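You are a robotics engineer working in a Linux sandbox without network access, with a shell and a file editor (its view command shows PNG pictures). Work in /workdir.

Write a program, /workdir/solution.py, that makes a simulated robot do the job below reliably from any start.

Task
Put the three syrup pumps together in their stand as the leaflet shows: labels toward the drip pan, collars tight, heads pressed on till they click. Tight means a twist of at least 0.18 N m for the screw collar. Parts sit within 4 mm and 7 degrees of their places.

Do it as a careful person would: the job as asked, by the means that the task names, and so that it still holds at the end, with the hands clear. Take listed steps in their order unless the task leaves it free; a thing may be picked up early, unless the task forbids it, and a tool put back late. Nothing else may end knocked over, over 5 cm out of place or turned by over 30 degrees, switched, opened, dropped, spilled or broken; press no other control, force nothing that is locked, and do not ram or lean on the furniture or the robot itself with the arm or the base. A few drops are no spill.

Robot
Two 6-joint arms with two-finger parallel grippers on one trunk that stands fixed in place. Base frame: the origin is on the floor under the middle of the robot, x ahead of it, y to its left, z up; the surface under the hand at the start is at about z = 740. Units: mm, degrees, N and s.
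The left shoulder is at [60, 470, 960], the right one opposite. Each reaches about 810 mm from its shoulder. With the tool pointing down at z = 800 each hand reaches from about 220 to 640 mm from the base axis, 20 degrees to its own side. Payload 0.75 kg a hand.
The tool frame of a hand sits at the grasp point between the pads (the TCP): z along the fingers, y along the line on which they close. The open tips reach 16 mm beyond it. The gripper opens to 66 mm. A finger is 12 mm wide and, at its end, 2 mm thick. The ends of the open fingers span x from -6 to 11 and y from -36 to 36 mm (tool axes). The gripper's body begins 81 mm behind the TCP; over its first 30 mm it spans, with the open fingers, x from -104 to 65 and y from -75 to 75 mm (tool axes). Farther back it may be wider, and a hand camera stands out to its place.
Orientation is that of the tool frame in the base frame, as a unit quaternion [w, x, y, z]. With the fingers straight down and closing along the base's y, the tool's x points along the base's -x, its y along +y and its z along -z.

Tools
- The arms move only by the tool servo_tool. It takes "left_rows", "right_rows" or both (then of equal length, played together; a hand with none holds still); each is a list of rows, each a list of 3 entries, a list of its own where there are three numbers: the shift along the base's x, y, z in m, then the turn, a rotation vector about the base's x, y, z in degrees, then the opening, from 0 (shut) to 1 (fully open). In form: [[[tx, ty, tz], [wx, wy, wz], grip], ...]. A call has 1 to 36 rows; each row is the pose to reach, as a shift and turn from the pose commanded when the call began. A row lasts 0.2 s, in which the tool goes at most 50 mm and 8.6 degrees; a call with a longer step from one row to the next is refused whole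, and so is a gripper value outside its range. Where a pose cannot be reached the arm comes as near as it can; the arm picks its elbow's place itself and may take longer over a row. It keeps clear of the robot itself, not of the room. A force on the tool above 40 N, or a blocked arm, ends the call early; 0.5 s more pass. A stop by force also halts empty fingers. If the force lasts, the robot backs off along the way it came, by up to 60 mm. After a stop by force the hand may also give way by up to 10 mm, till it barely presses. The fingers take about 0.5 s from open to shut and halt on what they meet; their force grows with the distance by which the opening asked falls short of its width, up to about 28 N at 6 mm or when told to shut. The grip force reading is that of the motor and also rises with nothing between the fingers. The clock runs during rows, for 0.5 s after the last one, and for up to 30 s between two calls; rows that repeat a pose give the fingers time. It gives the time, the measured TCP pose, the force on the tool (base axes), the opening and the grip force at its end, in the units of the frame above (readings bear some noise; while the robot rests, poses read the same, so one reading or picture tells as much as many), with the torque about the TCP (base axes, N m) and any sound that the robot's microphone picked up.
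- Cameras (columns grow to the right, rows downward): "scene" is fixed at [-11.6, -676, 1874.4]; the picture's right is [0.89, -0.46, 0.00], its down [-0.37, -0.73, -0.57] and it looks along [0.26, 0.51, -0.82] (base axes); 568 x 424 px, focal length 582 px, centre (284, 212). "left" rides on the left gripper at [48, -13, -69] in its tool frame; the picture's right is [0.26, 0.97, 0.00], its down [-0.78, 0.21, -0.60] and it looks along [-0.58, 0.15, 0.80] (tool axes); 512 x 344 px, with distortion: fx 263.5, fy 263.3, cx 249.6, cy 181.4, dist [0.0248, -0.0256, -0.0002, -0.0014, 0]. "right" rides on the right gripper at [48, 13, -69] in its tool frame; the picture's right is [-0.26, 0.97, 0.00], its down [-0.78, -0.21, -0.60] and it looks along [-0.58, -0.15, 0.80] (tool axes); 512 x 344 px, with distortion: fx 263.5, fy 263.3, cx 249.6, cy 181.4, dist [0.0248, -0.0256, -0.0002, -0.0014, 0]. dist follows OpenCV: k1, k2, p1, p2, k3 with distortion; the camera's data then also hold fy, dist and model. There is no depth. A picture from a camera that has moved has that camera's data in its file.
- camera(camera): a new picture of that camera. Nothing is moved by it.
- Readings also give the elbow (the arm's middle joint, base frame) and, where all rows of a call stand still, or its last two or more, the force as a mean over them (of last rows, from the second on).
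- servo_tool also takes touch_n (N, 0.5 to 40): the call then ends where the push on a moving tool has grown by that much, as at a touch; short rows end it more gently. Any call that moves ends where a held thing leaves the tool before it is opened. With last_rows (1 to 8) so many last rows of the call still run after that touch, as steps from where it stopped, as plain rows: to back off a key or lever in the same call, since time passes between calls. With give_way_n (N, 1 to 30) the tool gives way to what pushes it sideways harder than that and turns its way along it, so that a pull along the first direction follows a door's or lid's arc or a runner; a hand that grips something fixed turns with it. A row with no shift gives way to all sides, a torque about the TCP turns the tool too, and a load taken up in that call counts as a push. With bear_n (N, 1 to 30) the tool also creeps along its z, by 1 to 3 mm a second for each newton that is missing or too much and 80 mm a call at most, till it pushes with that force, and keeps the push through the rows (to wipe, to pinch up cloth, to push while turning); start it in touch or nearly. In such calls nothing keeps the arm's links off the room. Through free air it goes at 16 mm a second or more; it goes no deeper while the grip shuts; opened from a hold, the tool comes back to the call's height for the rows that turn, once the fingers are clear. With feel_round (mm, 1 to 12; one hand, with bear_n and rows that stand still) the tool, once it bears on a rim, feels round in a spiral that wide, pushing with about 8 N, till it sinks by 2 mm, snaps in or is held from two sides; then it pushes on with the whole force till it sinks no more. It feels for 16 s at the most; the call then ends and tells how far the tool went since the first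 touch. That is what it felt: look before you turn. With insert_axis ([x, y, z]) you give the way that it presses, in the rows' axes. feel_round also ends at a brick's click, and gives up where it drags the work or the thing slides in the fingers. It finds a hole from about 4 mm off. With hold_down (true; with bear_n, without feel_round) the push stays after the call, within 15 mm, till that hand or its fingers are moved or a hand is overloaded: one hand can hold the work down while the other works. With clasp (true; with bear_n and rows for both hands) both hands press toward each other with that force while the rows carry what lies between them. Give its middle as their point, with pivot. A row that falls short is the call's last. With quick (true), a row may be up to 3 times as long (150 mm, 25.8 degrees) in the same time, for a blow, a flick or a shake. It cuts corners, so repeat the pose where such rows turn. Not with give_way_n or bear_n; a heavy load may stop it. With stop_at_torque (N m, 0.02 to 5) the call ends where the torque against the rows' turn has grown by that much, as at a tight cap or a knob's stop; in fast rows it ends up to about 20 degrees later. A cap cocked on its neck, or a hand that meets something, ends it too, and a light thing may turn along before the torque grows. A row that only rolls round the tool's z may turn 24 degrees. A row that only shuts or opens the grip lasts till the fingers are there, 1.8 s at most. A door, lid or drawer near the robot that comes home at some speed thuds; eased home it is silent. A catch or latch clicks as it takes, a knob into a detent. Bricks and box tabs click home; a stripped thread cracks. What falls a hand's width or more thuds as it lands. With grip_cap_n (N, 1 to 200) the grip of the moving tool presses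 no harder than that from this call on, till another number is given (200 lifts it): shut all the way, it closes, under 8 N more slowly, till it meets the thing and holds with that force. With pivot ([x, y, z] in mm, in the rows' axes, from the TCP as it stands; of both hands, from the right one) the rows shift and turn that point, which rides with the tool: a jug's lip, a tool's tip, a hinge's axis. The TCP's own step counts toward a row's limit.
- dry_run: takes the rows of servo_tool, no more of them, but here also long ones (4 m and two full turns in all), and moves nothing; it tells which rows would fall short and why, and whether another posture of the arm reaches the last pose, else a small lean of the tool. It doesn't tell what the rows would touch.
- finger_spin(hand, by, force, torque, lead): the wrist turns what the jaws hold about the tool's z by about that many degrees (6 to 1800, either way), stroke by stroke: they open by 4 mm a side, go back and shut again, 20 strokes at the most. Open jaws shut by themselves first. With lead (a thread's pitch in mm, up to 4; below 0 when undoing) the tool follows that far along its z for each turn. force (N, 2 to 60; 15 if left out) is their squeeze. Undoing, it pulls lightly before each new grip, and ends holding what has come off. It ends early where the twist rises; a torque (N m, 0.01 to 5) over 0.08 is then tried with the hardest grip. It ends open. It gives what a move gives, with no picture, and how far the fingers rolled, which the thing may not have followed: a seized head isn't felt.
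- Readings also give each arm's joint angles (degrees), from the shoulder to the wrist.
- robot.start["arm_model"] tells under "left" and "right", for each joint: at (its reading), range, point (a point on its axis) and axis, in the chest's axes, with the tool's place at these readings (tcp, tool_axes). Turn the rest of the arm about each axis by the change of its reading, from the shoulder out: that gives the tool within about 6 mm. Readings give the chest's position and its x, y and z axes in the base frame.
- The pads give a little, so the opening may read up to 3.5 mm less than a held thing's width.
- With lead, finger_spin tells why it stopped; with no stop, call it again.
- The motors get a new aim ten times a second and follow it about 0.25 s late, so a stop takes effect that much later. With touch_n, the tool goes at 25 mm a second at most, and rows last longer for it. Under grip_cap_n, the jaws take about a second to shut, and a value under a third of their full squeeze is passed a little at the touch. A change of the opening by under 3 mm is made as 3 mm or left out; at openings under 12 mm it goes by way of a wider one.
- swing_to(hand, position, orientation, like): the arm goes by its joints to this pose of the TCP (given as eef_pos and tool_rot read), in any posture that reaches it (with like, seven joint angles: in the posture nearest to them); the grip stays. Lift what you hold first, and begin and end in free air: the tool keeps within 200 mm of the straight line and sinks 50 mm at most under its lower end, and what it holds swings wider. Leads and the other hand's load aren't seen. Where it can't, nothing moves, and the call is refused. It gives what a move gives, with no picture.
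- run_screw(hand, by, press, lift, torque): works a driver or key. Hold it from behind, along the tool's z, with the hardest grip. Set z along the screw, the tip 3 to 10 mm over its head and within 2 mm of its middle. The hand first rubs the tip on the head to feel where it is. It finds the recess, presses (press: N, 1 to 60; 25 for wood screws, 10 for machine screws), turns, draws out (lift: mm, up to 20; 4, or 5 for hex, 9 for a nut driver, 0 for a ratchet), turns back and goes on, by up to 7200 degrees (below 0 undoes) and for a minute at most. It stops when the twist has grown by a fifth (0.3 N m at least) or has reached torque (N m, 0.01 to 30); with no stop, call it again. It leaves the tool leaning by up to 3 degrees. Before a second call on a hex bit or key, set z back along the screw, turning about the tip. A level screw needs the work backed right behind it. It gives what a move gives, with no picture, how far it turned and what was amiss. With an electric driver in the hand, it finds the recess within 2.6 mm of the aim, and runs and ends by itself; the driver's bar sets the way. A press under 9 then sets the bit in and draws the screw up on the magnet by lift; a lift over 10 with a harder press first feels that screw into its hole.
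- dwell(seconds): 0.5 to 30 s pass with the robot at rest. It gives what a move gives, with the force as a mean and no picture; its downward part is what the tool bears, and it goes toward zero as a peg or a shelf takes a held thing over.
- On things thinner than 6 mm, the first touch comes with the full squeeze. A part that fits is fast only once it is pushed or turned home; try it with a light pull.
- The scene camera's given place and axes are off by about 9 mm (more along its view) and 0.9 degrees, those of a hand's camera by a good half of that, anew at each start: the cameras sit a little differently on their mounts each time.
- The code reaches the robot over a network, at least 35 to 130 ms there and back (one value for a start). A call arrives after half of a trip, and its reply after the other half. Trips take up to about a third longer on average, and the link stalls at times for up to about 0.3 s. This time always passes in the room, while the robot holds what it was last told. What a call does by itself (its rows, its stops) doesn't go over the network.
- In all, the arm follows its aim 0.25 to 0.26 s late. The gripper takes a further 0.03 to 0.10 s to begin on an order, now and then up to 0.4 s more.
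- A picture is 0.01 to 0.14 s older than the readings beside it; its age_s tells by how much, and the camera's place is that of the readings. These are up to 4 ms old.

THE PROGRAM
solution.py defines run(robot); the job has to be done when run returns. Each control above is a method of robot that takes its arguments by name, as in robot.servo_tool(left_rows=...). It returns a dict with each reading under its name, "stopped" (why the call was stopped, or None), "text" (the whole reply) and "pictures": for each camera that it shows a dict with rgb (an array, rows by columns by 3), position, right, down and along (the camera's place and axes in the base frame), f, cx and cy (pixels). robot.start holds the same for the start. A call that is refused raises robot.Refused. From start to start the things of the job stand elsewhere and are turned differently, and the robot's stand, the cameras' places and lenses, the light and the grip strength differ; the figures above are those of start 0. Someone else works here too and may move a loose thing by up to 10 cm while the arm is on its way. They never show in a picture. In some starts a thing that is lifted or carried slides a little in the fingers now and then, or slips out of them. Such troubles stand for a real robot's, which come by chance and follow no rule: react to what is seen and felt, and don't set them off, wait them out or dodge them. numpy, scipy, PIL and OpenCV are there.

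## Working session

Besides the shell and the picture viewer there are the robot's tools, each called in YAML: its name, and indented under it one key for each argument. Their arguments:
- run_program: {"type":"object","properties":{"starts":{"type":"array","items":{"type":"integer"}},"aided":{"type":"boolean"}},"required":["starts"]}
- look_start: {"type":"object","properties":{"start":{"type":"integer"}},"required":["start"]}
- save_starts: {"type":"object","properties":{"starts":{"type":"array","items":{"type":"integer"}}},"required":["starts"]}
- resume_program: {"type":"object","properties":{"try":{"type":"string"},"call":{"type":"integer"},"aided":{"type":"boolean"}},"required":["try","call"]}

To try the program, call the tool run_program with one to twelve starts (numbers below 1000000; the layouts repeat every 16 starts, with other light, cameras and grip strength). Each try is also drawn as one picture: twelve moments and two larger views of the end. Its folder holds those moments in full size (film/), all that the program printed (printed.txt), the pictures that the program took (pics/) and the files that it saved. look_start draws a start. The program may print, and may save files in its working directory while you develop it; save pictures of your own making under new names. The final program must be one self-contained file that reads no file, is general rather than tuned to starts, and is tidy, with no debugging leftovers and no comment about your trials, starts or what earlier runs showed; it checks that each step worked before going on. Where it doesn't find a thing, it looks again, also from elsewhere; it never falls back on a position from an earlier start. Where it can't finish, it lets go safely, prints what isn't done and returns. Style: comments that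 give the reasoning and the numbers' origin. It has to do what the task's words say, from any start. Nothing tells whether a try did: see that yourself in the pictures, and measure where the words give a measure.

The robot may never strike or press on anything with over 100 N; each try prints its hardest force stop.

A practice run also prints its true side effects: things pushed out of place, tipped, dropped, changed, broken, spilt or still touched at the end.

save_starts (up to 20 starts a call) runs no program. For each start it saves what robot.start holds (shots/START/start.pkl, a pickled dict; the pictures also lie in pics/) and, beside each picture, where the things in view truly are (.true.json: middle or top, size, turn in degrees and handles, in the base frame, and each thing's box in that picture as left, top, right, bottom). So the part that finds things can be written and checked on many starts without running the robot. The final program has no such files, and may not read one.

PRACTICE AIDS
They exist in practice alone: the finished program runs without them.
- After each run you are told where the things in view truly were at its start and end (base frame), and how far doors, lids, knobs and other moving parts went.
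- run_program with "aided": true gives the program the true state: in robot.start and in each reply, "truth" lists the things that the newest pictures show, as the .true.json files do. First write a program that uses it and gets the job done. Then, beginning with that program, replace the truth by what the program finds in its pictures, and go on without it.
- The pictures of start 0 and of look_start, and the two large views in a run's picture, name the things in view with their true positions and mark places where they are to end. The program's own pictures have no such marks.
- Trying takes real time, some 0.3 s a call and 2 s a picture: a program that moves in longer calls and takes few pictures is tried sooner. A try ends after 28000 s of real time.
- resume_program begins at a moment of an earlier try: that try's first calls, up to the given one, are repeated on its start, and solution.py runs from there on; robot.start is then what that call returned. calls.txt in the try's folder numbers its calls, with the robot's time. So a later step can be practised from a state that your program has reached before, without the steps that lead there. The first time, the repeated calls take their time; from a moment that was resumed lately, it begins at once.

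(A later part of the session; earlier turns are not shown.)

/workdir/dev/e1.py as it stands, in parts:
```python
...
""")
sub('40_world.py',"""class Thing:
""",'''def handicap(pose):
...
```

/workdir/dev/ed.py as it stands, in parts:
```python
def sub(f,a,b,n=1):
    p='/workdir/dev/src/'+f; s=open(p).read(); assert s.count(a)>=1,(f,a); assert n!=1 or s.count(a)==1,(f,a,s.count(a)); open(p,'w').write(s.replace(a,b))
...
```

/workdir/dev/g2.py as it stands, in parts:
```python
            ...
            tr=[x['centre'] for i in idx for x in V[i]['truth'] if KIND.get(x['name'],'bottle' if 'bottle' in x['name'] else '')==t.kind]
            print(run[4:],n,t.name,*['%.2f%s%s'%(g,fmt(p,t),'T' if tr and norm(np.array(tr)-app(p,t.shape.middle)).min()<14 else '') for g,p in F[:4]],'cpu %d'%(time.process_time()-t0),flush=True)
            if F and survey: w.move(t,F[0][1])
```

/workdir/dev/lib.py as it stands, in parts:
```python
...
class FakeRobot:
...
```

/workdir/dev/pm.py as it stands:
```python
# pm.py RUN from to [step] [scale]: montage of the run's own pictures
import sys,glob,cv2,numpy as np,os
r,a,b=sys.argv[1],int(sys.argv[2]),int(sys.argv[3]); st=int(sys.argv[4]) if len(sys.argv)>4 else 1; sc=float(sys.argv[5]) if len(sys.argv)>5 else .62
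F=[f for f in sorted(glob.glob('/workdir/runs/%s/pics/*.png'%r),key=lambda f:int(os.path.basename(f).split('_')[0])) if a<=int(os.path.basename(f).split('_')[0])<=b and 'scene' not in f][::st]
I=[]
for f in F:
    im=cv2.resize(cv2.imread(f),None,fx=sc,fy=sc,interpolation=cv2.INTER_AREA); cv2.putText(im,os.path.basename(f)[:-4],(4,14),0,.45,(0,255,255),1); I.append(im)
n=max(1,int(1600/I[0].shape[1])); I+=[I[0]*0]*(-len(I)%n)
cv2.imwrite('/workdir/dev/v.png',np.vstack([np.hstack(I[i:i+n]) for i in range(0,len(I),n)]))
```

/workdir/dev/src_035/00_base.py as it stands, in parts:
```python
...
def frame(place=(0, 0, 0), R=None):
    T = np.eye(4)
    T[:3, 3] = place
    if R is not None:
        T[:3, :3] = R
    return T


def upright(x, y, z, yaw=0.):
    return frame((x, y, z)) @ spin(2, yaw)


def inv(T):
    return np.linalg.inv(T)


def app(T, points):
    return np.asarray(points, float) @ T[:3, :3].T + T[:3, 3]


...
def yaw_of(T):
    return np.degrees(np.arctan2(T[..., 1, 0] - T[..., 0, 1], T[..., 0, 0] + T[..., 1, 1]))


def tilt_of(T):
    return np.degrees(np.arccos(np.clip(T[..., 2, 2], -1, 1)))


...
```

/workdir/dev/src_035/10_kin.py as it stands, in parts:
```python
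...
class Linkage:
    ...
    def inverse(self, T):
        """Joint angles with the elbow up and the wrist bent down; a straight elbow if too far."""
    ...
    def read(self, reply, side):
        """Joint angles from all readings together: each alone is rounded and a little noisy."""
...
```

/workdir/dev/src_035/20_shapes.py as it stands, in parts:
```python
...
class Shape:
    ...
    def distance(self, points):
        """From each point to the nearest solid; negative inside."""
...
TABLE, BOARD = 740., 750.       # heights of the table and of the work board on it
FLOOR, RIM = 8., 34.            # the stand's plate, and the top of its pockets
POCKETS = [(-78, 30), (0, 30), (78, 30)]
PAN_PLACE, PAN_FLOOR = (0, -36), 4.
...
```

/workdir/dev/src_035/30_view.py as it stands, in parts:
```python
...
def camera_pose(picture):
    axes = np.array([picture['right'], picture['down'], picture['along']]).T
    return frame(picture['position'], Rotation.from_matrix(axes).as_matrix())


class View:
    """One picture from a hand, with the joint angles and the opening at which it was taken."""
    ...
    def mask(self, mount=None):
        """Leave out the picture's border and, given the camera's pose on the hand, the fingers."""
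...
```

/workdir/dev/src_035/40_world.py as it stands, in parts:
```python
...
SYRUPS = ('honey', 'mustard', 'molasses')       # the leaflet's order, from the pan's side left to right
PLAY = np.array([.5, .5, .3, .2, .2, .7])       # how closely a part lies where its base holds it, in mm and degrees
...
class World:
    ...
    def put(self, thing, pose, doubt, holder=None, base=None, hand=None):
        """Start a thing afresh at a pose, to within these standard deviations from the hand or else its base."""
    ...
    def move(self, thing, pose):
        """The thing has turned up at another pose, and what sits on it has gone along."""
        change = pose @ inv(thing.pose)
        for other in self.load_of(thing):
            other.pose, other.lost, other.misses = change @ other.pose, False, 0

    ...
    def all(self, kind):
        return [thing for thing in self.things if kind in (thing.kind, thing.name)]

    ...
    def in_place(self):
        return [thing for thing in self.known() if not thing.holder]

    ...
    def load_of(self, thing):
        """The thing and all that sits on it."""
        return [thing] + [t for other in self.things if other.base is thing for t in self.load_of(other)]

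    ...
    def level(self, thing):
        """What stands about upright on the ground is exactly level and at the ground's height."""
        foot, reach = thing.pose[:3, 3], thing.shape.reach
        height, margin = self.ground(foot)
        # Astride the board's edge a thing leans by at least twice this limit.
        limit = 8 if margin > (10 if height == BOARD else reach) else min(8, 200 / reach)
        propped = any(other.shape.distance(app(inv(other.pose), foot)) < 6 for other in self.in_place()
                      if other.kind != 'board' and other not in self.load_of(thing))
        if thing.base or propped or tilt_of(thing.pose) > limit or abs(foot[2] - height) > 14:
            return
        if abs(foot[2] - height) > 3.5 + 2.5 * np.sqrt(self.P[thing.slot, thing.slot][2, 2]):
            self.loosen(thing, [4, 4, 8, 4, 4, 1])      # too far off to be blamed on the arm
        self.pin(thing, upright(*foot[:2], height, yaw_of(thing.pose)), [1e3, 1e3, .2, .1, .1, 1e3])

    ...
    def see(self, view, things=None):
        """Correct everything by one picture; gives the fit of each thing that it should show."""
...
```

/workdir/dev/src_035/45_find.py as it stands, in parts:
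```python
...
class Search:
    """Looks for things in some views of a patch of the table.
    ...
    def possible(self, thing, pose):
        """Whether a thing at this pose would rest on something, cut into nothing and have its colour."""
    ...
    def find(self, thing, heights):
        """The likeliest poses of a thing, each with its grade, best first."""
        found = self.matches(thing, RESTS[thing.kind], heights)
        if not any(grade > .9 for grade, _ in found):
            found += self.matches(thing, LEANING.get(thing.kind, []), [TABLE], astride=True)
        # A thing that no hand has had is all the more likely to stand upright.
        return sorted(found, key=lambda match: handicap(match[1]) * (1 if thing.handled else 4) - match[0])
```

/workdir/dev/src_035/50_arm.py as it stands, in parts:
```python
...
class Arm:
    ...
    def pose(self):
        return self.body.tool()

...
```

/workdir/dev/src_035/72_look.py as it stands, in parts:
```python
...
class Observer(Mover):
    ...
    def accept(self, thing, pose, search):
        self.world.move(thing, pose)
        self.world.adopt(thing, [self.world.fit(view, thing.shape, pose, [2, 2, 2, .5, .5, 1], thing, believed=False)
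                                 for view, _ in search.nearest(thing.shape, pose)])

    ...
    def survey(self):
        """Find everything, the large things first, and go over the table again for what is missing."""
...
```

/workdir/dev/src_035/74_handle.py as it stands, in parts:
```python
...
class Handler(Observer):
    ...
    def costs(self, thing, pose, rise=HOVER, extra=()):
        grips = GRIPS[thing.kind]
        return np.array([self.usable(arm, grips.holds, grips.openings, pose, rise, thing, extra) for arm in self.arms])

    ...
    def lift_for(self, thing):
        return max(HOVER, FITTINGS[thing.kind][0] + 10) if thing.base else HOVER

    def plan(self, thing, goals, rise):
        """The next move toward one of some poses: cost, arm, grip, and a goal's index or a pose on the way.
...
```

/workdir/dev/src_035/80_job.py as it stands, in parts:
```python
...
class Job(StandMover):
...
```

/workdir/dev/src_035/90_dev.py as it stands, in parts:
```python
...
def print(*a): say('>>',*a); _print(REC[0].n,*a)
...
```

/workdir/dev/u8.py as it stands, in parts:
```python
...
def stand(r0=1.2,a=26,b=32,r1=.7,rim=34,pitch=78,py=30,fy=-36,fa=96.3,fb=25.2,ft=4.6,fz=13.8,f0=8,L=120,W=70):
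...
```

View /workdir/dev/v.png

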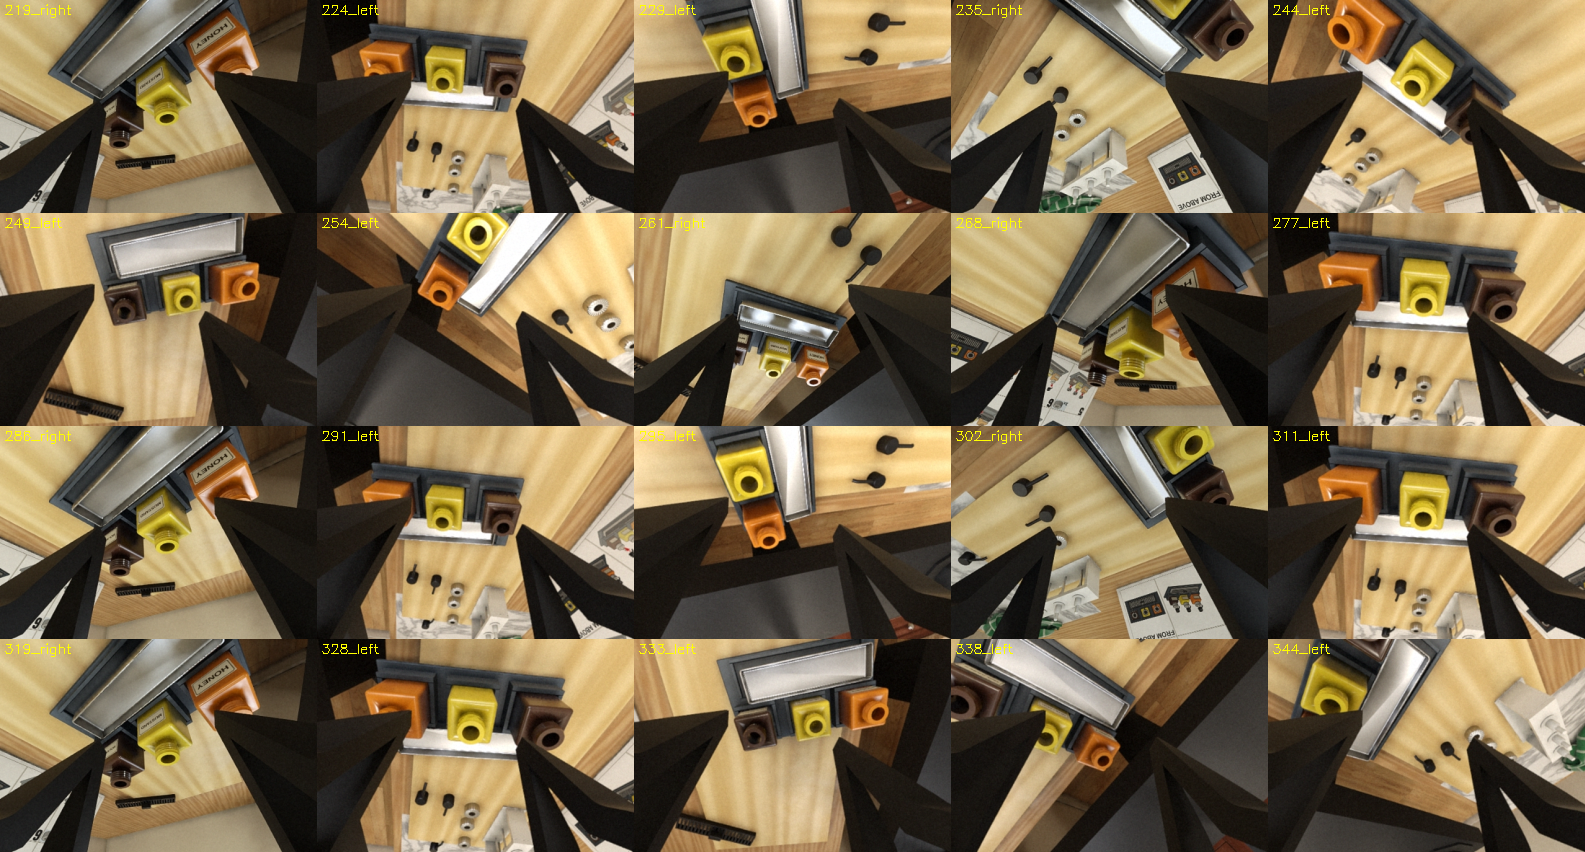

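```bash
cd /workdir; python dev/pm.py 035_start72 170 226 1 .78; cat dev/lib.py; sed -n 175,215p runs/035_start72/calls.txt | tr '\n' ';'
```

```text
import pickle,glob,sys,time,json
for f in sorted(glob.glob('/workdir/dev/src/[0-8]*.py')): exec(compile(open(f).read(),f,'exec'))
np.set_printoptions(precision=2, suppress=True, linewidth=170)
KIND={'pump stand':'stand','drip pan':'pan','drip grate':'grate','screw collar':'collar','pump head':'head','pump':'pump','pump drainer':'rack','maple work board':'board'}
def truth_items(L,st):
    th={}
    for l in [st]+L:
        for t in l.get('truth',[]): th[t['name'],tuple(t['centre'])]=t
    out=[]
    for t in th.values():
        k='bottle' if 'bottle' in t['name'] else KIND.get(t['name'])
        if k is None or t.get('tilt',0)>3: continue
        T=upright(*t['centre'][:2],t['foot_top_z'][0],t['yaw'])
        if k=='head': T=T@frame((0,20,0))
        if k=='board': T=raised(T@spin(2,90),10)
        out.append((k,T))
    return out
def draw(world,view,fits,sc=2,gamma=.75,mask=True):
    im=cv2.resize((255*(view.rgb[:,:,::-1]/255.)**gamma).astype(np.uint8),None,fx=sc,fy=sc,interpolation=cv2.INTER_CUBIC)
    if mask:
        cs,_=cv2.findContours(cv2.resize(view.free,None,fx=sc,fy=sc,interpolation=cv2.INTER_NEAREST),cv2.RETR_LIST,cv2.CHAIN_APPROX_NONE); cv2.drawContours(im,cs,-1,(255,128,0),1)
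    for f in fits:
        if f.count:
            for u,h in zip(f.u,f.hit): cv2.circle(im,tuple(int(round(x)) for x in (u+.5)*sc-.5),1,(0,200,0) if h>.4 else (0,0,255),-1 if sc>1.5 else 1)
    return np.ascontiguousarray(im[::-1,::-1])
def sheet(ims,cols=2,name='/workdir/dev/v.png'):
    ims=list(ims); cols=min(cols,len(ims))
    while len(ims)%cols: ims.append(np.zeros_like(ims[0]))
    cv2.imwrite(name,np.vstack([np.hstack(ims[i:i+cols]) for i in range(0,len(ims),cols)]))
def load_run(name): return pickle.load(open('/workdir/runs/%s/log.pkl'%name,'rb'))
def load_world(w,s):
    for x,t in zip(w.things,s['things']):
        vars(x).update({k:(v.copy() if hasattr(v,'copy') else v) for k,v in t.items()}); x.base=None if t['base'] is None else w.things[t['base']]
    w.P=s['P'].astype(float); w.P=(w.P+w.P.T)/2+1e-8*np.eye(len(w.P)); w.wood=s['wood']
    for h,b in s['bodies'].items(): vars(w.bodies[h]).update({k:v.copy() for k,v in b.items()})
def restore(log,v):
    w=World(log['start']); load_world(w,v['world']); view=raw_view(v); view.mask(w.bodies[view.side].mount); return w,view
SURVEY={s:('024_start%d' if s<8 else '025_start%d')%s for s in range(16) if s!=12}
def all_truth(log):
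    th={}
    for l in [log['start'].get('truth',[])]+[v['truth'] for v in log['views']]:
        for t in l: th[t['name'],tuple(t.get('centre',()))]=t
    return list(th.values())
def raw_view(v):
    K=v['K']; return View(dict(rgb=cv2.imdecode(v['png'],1),f=K[0,0],fy=K[1,1],cx=K[0,2],cy=K[1,2]),v['side'],v['q'],v['width'])
class FakeRobot:
    def __init__(s,start): s.start=start
def job_at(run,n):
    log=load_run(run); s=log['cp'][n]; H=Job(FakeRobot(log['start'])); load_world(H.world,s)
    for arm,a in zip(H.arms,s['arms']): vars(arm).update(a); arm.held=None if a['held'] is None else H.world.things[a['held']]
    return H
175 388.1 s servo_tool;176 390.9 s servo_tool;177 394.1 s servo_tool;178 395.5 s servo_tool;179 397.8 s servo_tool;180 398.6 s servo_tool;181 403.9 s servo_tool;182 404.0 s camera;183 410.6 s servo_tool;184 416.8 s servo_tool;185 416.9 s camera;186 420.1 s servo_tool;187 420.2 s camera;188 425.8 s servo_tool;189 431.2 s servo_tool;190 431.3 s camera;191 437.3 s servo_tool;192 437.4 s camera;193 440.2 s servo_tool;194 440.2 s camera;195 446.0 s servo_tool;196 450.9 s servo_tool;197 456.1 s servo_tool;198 456.2 s camera;199 462.4 s servo_tool;200 462.4 s camera;201 471.5 s servo_tool;202 472.3 s servo_tool;203 474.5 s servo_tool;204 481.0 s servo_tool;205 481.1 s camera;206 488.0 s servo_tool;207 493.0 s servo_tool;208 493.1 s camera;209 496.7 s servo_tool;210 496.8 s camera;211 502.8 s servo_tool;212 502.9 s camera;213 506.4 s servo_tool;214 506.5 s camera;215 512.3 s servo_tool;
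```

View /workdir/dev/v.png

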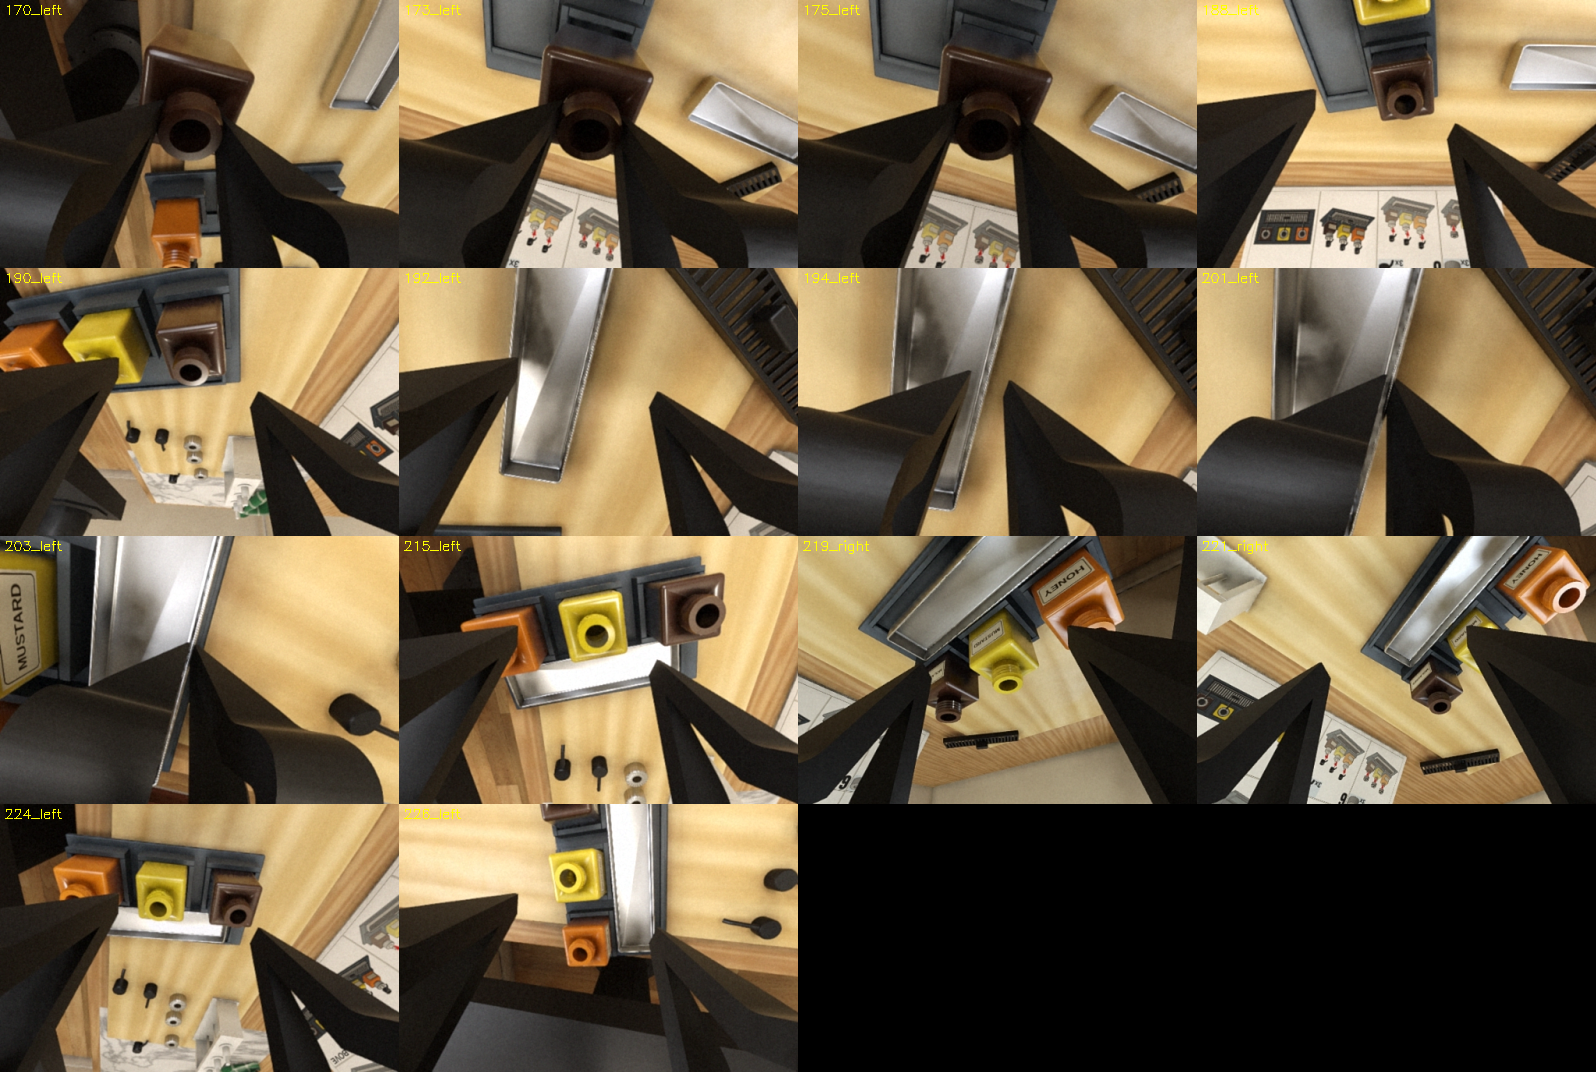

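save_starts:
  starts: [72]

```text
shots/72: start.pkl, pics/000_scene.true.json, pics/000_right.true.json, pics/000_left.true.json
```

```bash
cd /workdir/dev; wc -l ../runs/035_start72/calls.txt; grep -c camera ../runs/035_start72/calls.txt; cat > rp.py <<'E'
# offline world from a tidy run's own pictures
exec(open('/workdir/dev/lib.py').read())
import os
def pics(run,H):
    out={}
    for f in sorted(glob.glob('/workdir/runs/%s/pics/*.json'%run)):
        n,side=os.path.basename(f)[:-5].split('_')
        if int(n)==0: continue
        out[int(n)]=(f,side)
    def get(n,width=66.):
        f,side=out[n]; p=json.load(open(f)); p['rgb']=cv2.imread(f[:-5]+'.png')[:,:,::-1].copy(); b=H.world.bodies[side]
        v=View(p,side,b.links.inverse(camera_pose(p)@inv(b.nominal)),width); v.mask(b.mount); v.n=n; return v
    return sorted(out),get
def surveyed(run,s):
    H=Job(FakeRobot(pickle.load(open('/workdir/shots/%d/start.pkl'%s,'rb')))); N,get=pics(run,H)
    H.overview=lambda shift:[get(n) for n in N[:20]]
    def discover(*a): raise StopIteration
    H.discover=discover
    try: H.survey()
    except StopIteration: pass
    del H.discover
    return H,N,get
def fmt(T): return '<%.1f %.1f %.1f y%.1f t%.1f>'%(*T[:3,3],yaw_of(T),tilt_of(T))
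E
cat > h1.py <<'E'
exec(open('/workdir/dev/rp.py').read())
H,N,get=surveyed('035_start72',72); w=H.world; print(fmt(H.stand.pose),fmt(H.board.pose))
w.put(H.stand,upright(361,34,750,9),[4,4,.2,.05,.05,1]); H.stand.firm=True
for name,(x,y) in zip(SYRUPS,POCKETS):
    b=w.all(name)[0]; w.put(b,H.stand.pose@frame((x,y,FLOOR)),PLAY,base=H.stand); b.firm=True
for n in (188,190,215,219,221,224,226): print(n,{t.name:round(f.grade,2) for t,f in w.see(get(n)).items()})
pickle.dump((H.world,),open('w72.pkl','wb'))
pan=w.all('pan')[0]; seat=upright(*PAN_PLACE,FLOOR)
print([n for n in N if 200<n<400])
for grp in ([215,219,221,224,226,229],[233,235,241,244,247,249]):
    views=[get(n) for n in grp]
    c=app(H.stand.pose,(0,-36,0))[:2]; S=Search(w,views,c-250,c+250)
    F=S.find(pan,(TABLE,BOARD,BOARD+10,BOARD+23))
    print(grp,*['%.2f%s%s'%(g,fmt(inv(H.stand.pose@seat)@p),S.possible(pan,p)) for g,p in F[:8]],sep='\n  ')
E
python h1.py
```

```text
903 ../runs/035_start72/calls.txt
197
<410.6 16.4 750.1 y-20.1 t0.1> <428.1 21.5 749.9 y-0.2 t0.0>
188 {'stand': np.float32(1.02), 'mustard': np.float32(1.12), 'molasses': np.float32(1.04), 'board': np.float32(0.98)}
190 {'stand': np.float32(0.91), 'honey': np.float32(0.67), 'mustard': np.float32(1.16), 'molasses': np.float32(1.02), 'board': np.float32(1.05)}
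215 {'stand': np.float32(0.89), 'honey': np.float32(0.89), 'mustard': np.float32(0.98), 'molasses': np.float32(1.03), 'board': np.float32(1.22)}
219 {'stand': np.float32(0.76), 'honey': np.float32(1.15), 'mustard': np.float32(1.12), 'molasses': np.float32(1.1), 'board': np.float32(1.09)}
221 {'stand': np.float32(0.8), 'honey': np.float32(1.09), 'mustard': np.float32(1.16), 'molasses': np.float32(1.07), 'board': np.float32(1.08)}
224 {'stand': np.float32(0.72), 'honey': np.float32(0.81), 'mustard': np.float32(0.99), 'molasses': np.float32(1.0), 'board': np.float32(0.96)}
226 {'stand': np.float32(0.93), 'honey': np.float32(0.95), 'mustard': np.float32(1.05), 'molasses': np.float32(1.12), 'board': np.float32(1.23)}
[201, 203, 215, 219, 221, 224, 226, 229, 233, 235, 241, 244, 247, 249, 251, 254, 256, 261, 266, 268, 274, 277, 282, 286, 288, 291, 293, 295, 300, 302, 308, 311, 316, 319, 325, 328, 330, 333, 335, 338, 341, 344, 349, 353, 355, 357, 363, 365, 377, 380, 384, 386, 394, 396, 398]
[215, 219, 221, 224, 226, 229]
  0.92<-9.1 8.4 6.1 y0.8 t1.3>True
  0.92<-9.0 8.4 6.2 y0.8 t1.2>True
  0.91<-10.5 8.3 4.6 y0.8 t1.1>True
  0.88<-13.0 8.4 7.8 y0.8 t1.7>True
  0.69<20.8 8.3 1.5 y0.2 t5.5>False
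  0.69<-77.8 9.0 9.9 y-0.3 t1.5>True
  0.68<47.0 9.5 4.0 y0.8 t2.1>True
  0.68<-73.6 8.7 5.7 y0.1 t3.0>True
[233, 235, 241, 244, 247, 249]
  0.97<-8.4 8.8 5.4 y0.8 t0.9>True
  0.96<-8.8 8.8 5.8 y0.8 t0.8>True
  0.96<-8.8 8.8 5.8 y0.8 t0.9>True
  0.93<-5.5 8.6 1.8 y0.5 t1.2>True
  0.78<-37.4 8.3 6.1 y0.8 t0.9>True
  0.75<-56.7 8.3 3.4 y0.7 t0.6>True
  0.68<48.1 8.9 0.5 y0.6 t1.4>True
  0.25<-90.5 -134.0 -2.2 y83.9 t12.7>True
```

```bash
cd /workdir/dev; cat > h2.py <<'E'
exec(open('/workdir/dev/rp.py').read())
H,N,get=surveyed('035_start72',72); w,=pickle.load(open('w72.pkl','rb')); H.world=w; H.stand,H.board=w.things[:2]
for a in H.arms: a.body=w.bodies[a.side]
pan=w.all('pan')[0]; seats=[upright(*PAN_PLACE,FLOOR,t) for t in (0,180)]; goals=[H.stand.pose@s for s in seats]
for off in [(-9,8.5,5.5,.8),(-9,8.5,2,.8),(-5.5,8.6,1.8,.5),(-9,8.5,7,.8),(0,0,0,0)]:
    w.move(pan,goals[0]@upright(*off))
    C=H.costs(pan,pan.squared,H.lift_for(pan)); print(off,np.sort(C,1)[:,:4],np.isfinite(C).sum(1))
    r=H.plan(pan,goals,26); print(r[0],r[1].side,r[2],np.shape(r[3]))
for g in goals:
    C=H.costs(pan,g,26); print(np.sort(C,1)[:,:4],np.isfinite(C).sum(1))
E
python h2.py; python pm.py 035_start72 341 400 1 .62
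```

```text
(-9, 8.5, 5.5, 0.8) [[0.76 0.81 0.91 0.98]
 [0.32 0.34 0.54 0.54]] [27 30]
1.9238898231990138 right 28 ()
(-9, 8.5, 2, 0.8) [[1.29 1.38 1.49 1.56]
 [0.81 0.83 1.17 1.17]] [25 27]
2.4113211789640445 right 28 ()
(-5.5, 8.6, 1.8, 0.5) [[1.36 1.45 1.57 1.63]
 [0.86 0.9  1.23 1.25]] [26 29]
2.478859325262352 right 28 ()
(-9, 8.5, 7, 0.8) [[0.65 0.73 0.8  0.87]
 [0.24 0.26 0.42 0.43]] [27 30]
1.8377437249159865 right 28 ()
(0, 0, 0, 0) [[1.78 1.92 1.96 2.05]
 [1.05 1.06 1.35 1.35]] [21 29]
2.6447473239135517 right 28 ()
[[1.76 1.9  1.92 2.04]
 [1.05 1.05 1.35 1.35]] [21 29]
[[1.76 1.9  1.92 2.04]
 [1.05 1.05 1.35 1.35]] [21 29]
```

View /workdir/dev/v.png

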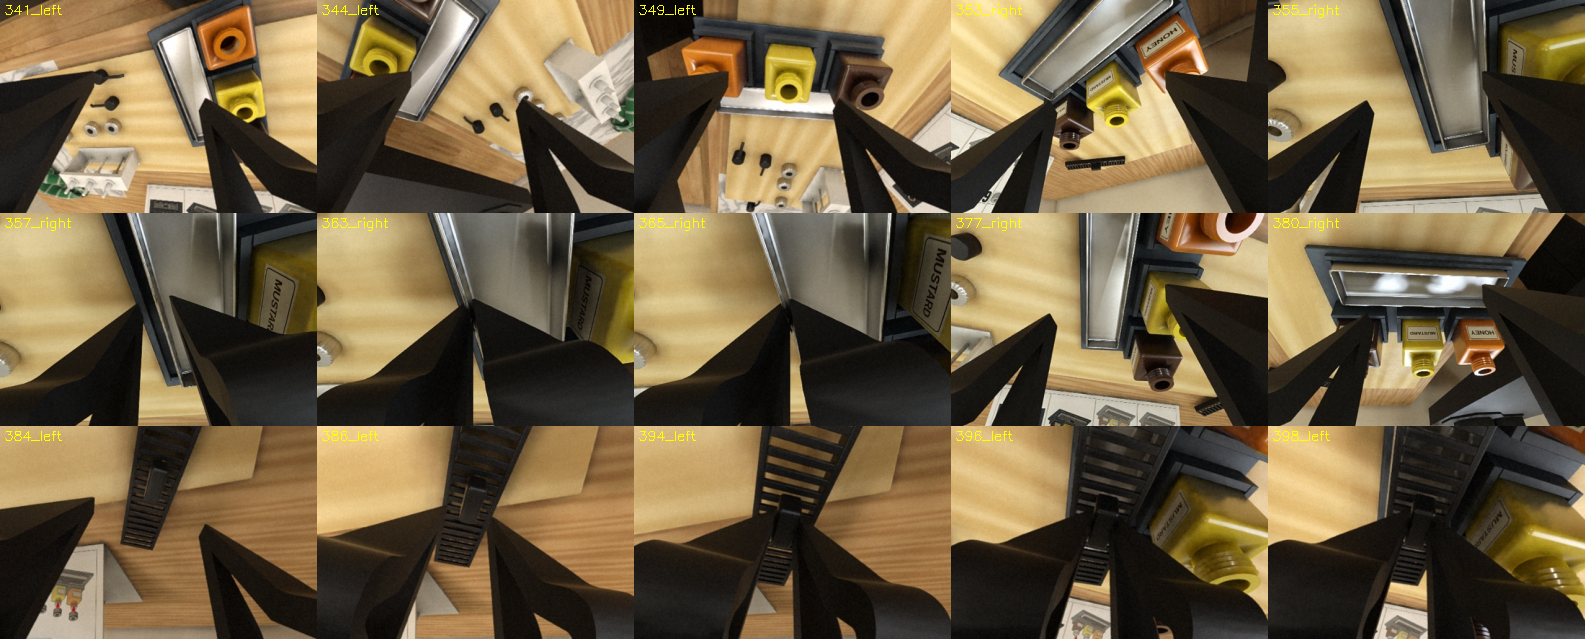

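```bash
cd /workdir/dev; cat > h3.py <<'E'
exec(open('/workdir/dev/rp.py').read())
import copy
H,N,get=surveyed('035_start72',72)
for grp in ([215,219,221,224,226,229],[247,249,251,254,256,261],[291,293,295,300,302,308]):
    w,=pickle.load(open('w72.pkl','rb')); H.world=w; H.stand,H.board=w.things[:2]
    for a in H.arms: a.body=w.bodies[a.side]
    pan=w.all('pan')[0]; seats=[upright(*PAN_PLACE,FLOOR,t) for t in (0,180)]; goals=[H.stand.pose@s for s in seats]
    views=[get(n) for n in grp]
    c=app(H.stand.pose,(0,-36,0))[:2]; S=Search(w,views,c-250,c+250)
    g,p=S.find(pan,(TABLE,BOARD,BOARD+10,BOARD+23))[0]
    H.accept(pan,p,S); print(grp,'%.2f'%g,fmt(inv(goals[0])@p),'->',fmt(inv(goals[0])@pan.pose),pan.firm,'plan',H.plan(pan,goals,26)[0])
E
python h3.py
```

```text
[215, 219, 221, 224, 226, 229] 0.92 <-9.1 8.4 6.1 y0.8 t1.3> -> <-9.4 8.7 6.7 y0.8 t1.4> False plan 1.7678151152267545
[247, 249, 251, 254, 256, 261] 0.94 <-7.4 9.1 6.0 y0.9 t0.4> -> <-8.4 9.1 6.4 y1.0 t0.1> False plan 1.8753217912867766
[291, 293, 295, 300, 302, 308] 0.95 <-6.4 8.3 5.2 y0.8 t1.3> -> <-8.8 8.7 -8.0 y0.7 t0.0> True plan inf
```

```bash
cd /workdir/dev; python - <<'E'
exec(open('ed.py').read())
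sub('40_world.py',"""        propped = any(other.shape.distance(app(inv(other.pose), foot)) < 6 for other in self.in_place()
                      if other.kind != 'board' and other not in self.load_of(thing))
""","""        # It may lie on top of another thing, or bridge a hollow in one.
        below = [foot, (*foot[:2], height)]
        propped = any(other.shape.distance(app(inv(other.pose), below)).min() < 6 for other in self.in_place()
                      if other.kind != 'board' and other not in self.load_of(thing))
""")
E
python h3.py; python pm.py 035_start77 240 420 1 .5
```

```text
[215, 219, 221, 224, 226, 229] 0.92 <-9.1 8.4 6.1 y0.8 t1.3> -> <-9.4 8.7 6.7 y0.8 t1.4> False plan 1.7678151152267545
[247, 249, 251, 254, 256, 261] 0.94 <-7.4 9.1 6.0 y0.9 t0.4> -> <-8.4 9.1 6.4 y1.0 t0.1> False plan 1.8753217912867766
[291, 293, 295, 300, 302, 308] 0.95 <-6.4 8.3 5.2 y0.8 t1.3> -> <-8.7 8.7 5.5 y0.7 t1.1> False plan 1.8375849115952865
```

View /workdir/dev/v.png

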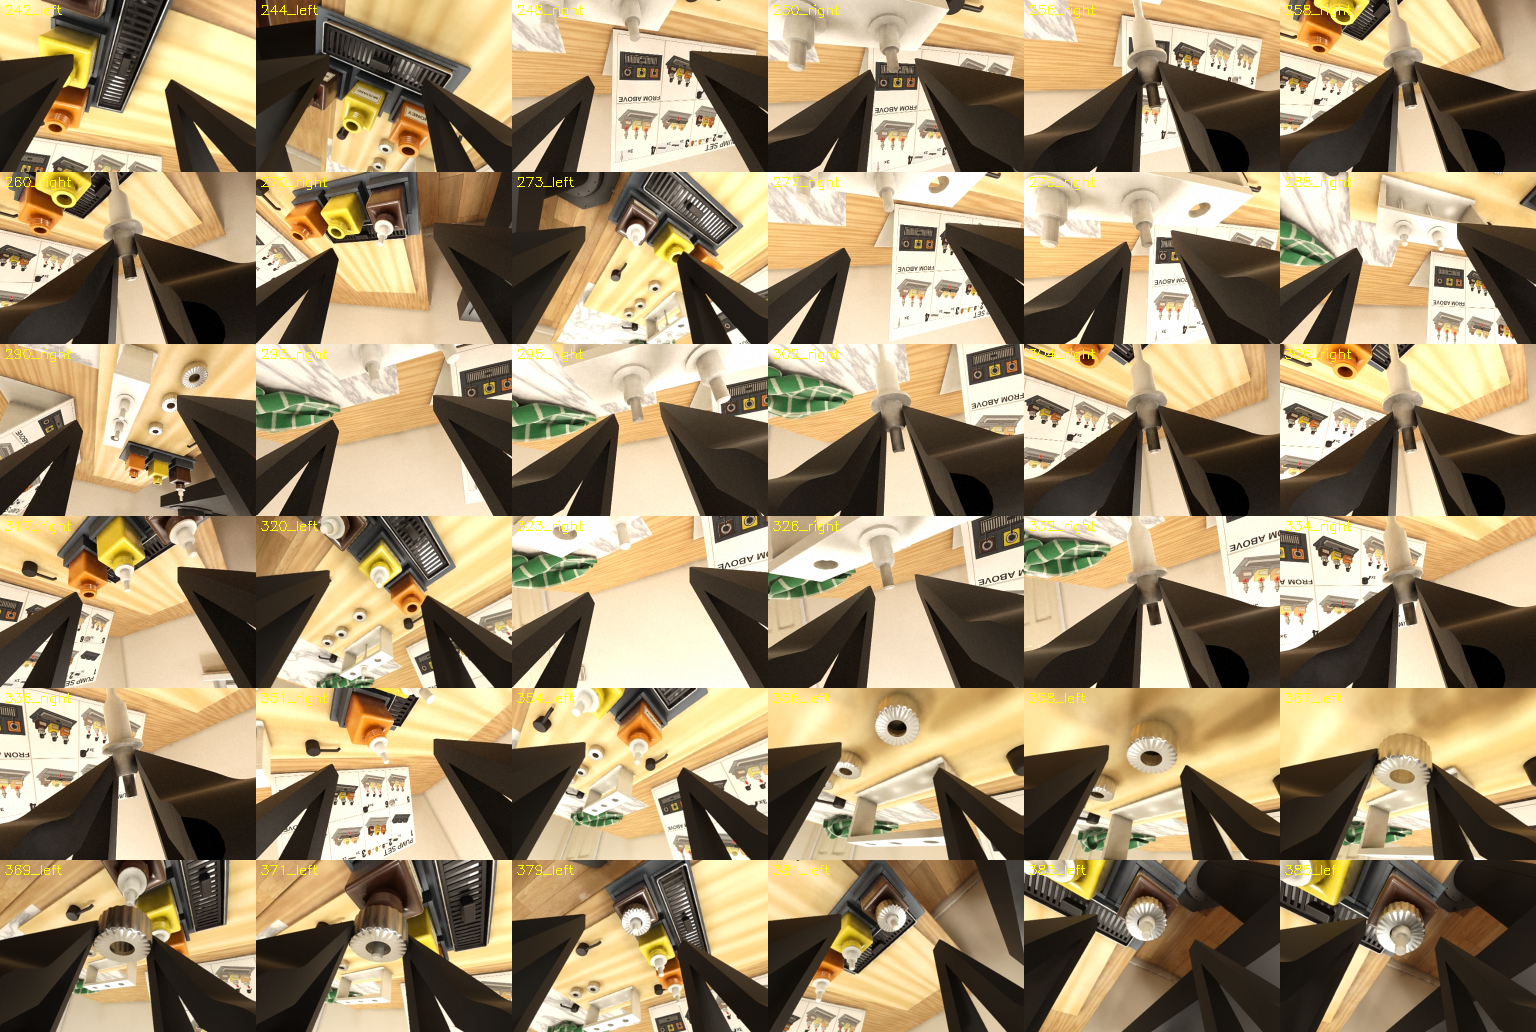

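```bash
cd /workdir/dev; python pm.py 035_start71 75 215 1 .44; cp v.png v1.png; python pm.py 035_start75 100 300 1 .39; cp v.png v2.png
```

```text
(no output)
```

View /workdir/dev/v1.png

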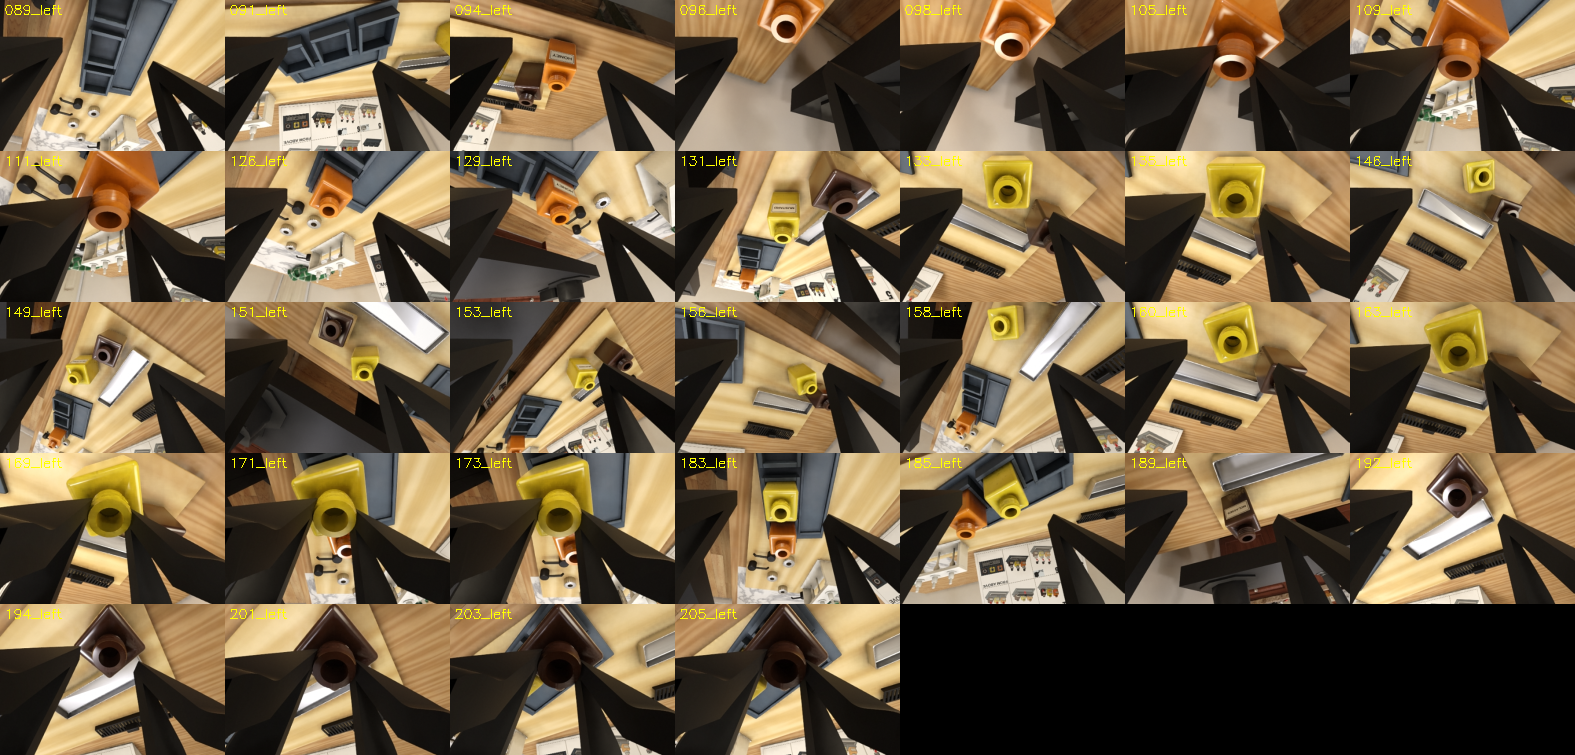

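View /workdir/dev/v2.png

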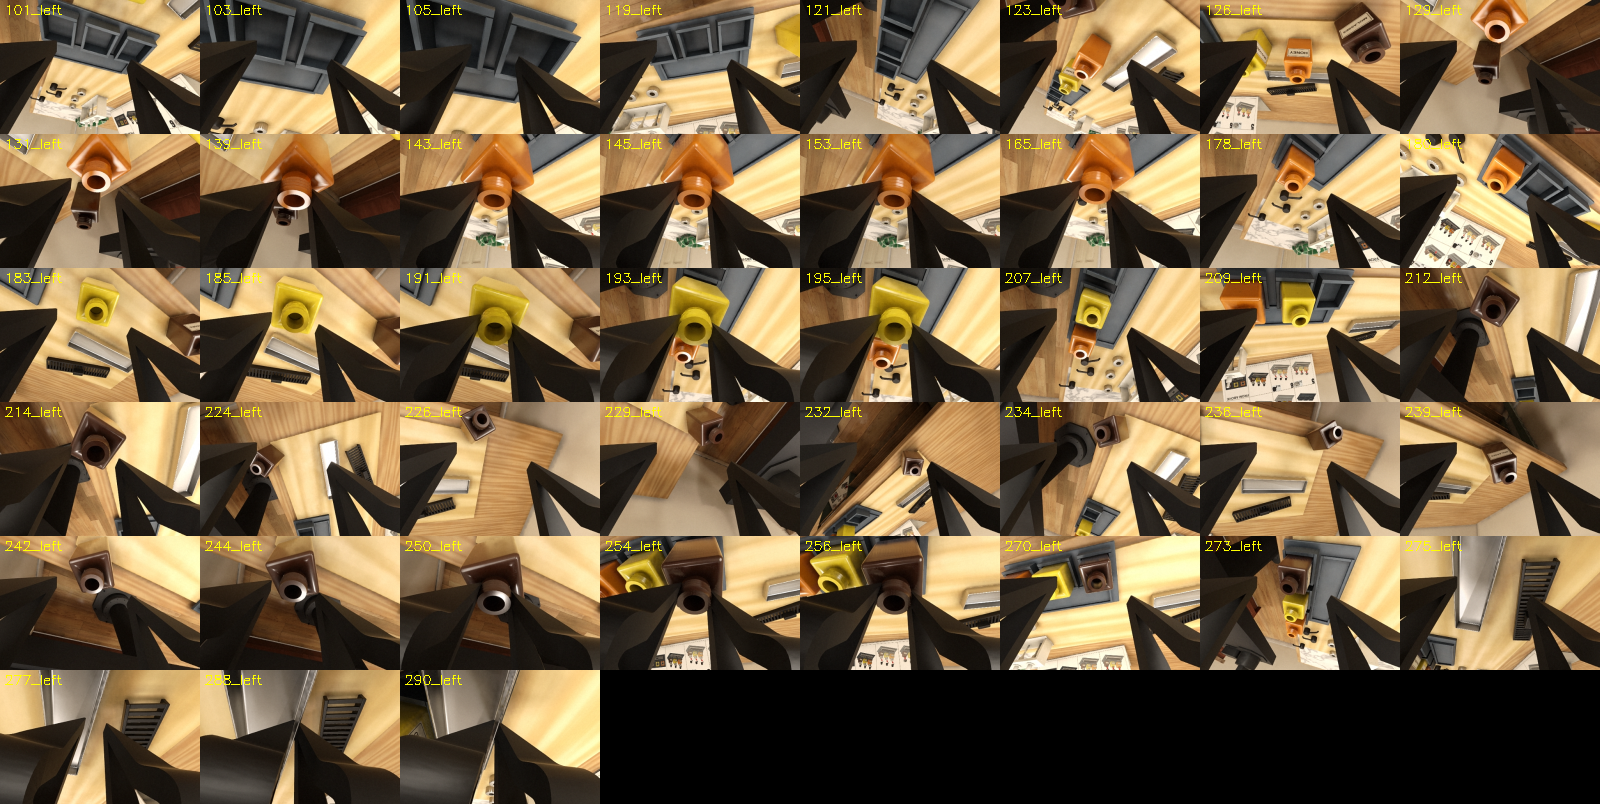

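```bash
cd /workdir/runs; cat 03[1-5]_start*/printed.txt | sed -E 's/^[0-9]+ //; s/row [0-9]+/row N/' | grep -v "^twist\|^calls\|is tight at\|clicked on" | cut -c1-110 | sort | uniq -c | sort -rn | head -50; grep -l "stand" 0[23]*_start*/printed.txt
```

```text
    148 
    141            ~^^^^^^^^^^
    139 TypeError: can't multiply sequence by non-int of type 'numpy.bool'
    135   File "solution.py", line 2474, in measure
    135   File "solution.py", line 1544, in inspect
    135     if len(views) > 1 and self.world.measure(thing, views):
    135     JG.clear(); p=thing.pose; r=_measure(w,thing,views); say('measure',show(thing),np.array(JG),r,np.round(gap
    135                           ~~~~~~~~~~~~~~~~~~^^^^^^^^^^^^^^
    135                                                                                                               
     45 done
     14 trying again: hook: the held thing left the tool
     11 FAILED mustard pump
     11 FAILED mustard head
     11 FAILED mustard collar
     11 FAILED honey pump
     11 FAILED honey head
     11 FAILED honey collar
     11 FAILED honey bottle
     10 trying again: the mustard is nowhere to be seen
     10 FAILED pan
     10 FAILED mustard bottle
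     10 FAILED molasses pump
     10 FAILED molasses head
     10 FAILED molasses collar
     10 FAILED molasses bottle
     10 FAILED grate
      9 trying again: the collar seems out of reach
      7 trying again: the head seems out of reach
      7 trying again: stopped in row N (left hand): the held thing left the tool; the commanded pose is now the measur
      6 AttributeError: 'NoneType' object has no attribute 'pose'
      6     try: r=f(s,*a,**k)
      6     try: ok=f()
      6     steps += [(f'{b.name} head', lambda b=b: self.press_on(self.on(b, 'pump'))) for b in bottles[::-1]]
      6     return self.fit('head', pump, [upright(0, 0, HEAD_ON - NECK + FLANGE, yaw_of(inv(pump.pose) @ self.stand.p
      6             ~^^
      6                                              ~~~~~~~~~~~~~^^^^^^^^^^^^^^^^^^^^
      6                                                                                      ^^^^^^^^^
      5 trying again: the pan seems out of reach
      5 trying again: the molasses does not go in
      5 trying again: the fingers did not close on the pump
      5 trying again: the collar is not where it was
      4 trying again: the collar is out of reach
      4 the collar has been moved
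      4 ring
      4 on.py", line 2464, in g
      4   File "solution.py", line 2491, in g
      4   File "solution.py", line 2336, in <lambda>
      4   File "solution.py", line 2319, in press_on
      4     stops = self.free_poses(thing, rests + [lying] * (thing.kind == 'pump' and tilt_of(lying) < 45))
      4     return _bring(s,thing,base,seats,n)
028_start0/printed.txt
029_start18/printed.txt
030_start33/printed.txt
032_start38/printed.txt
032_start45/printed.txt
033_start45/printed.txt
033_start63/printed.txt
034_start82/printed.txt
```

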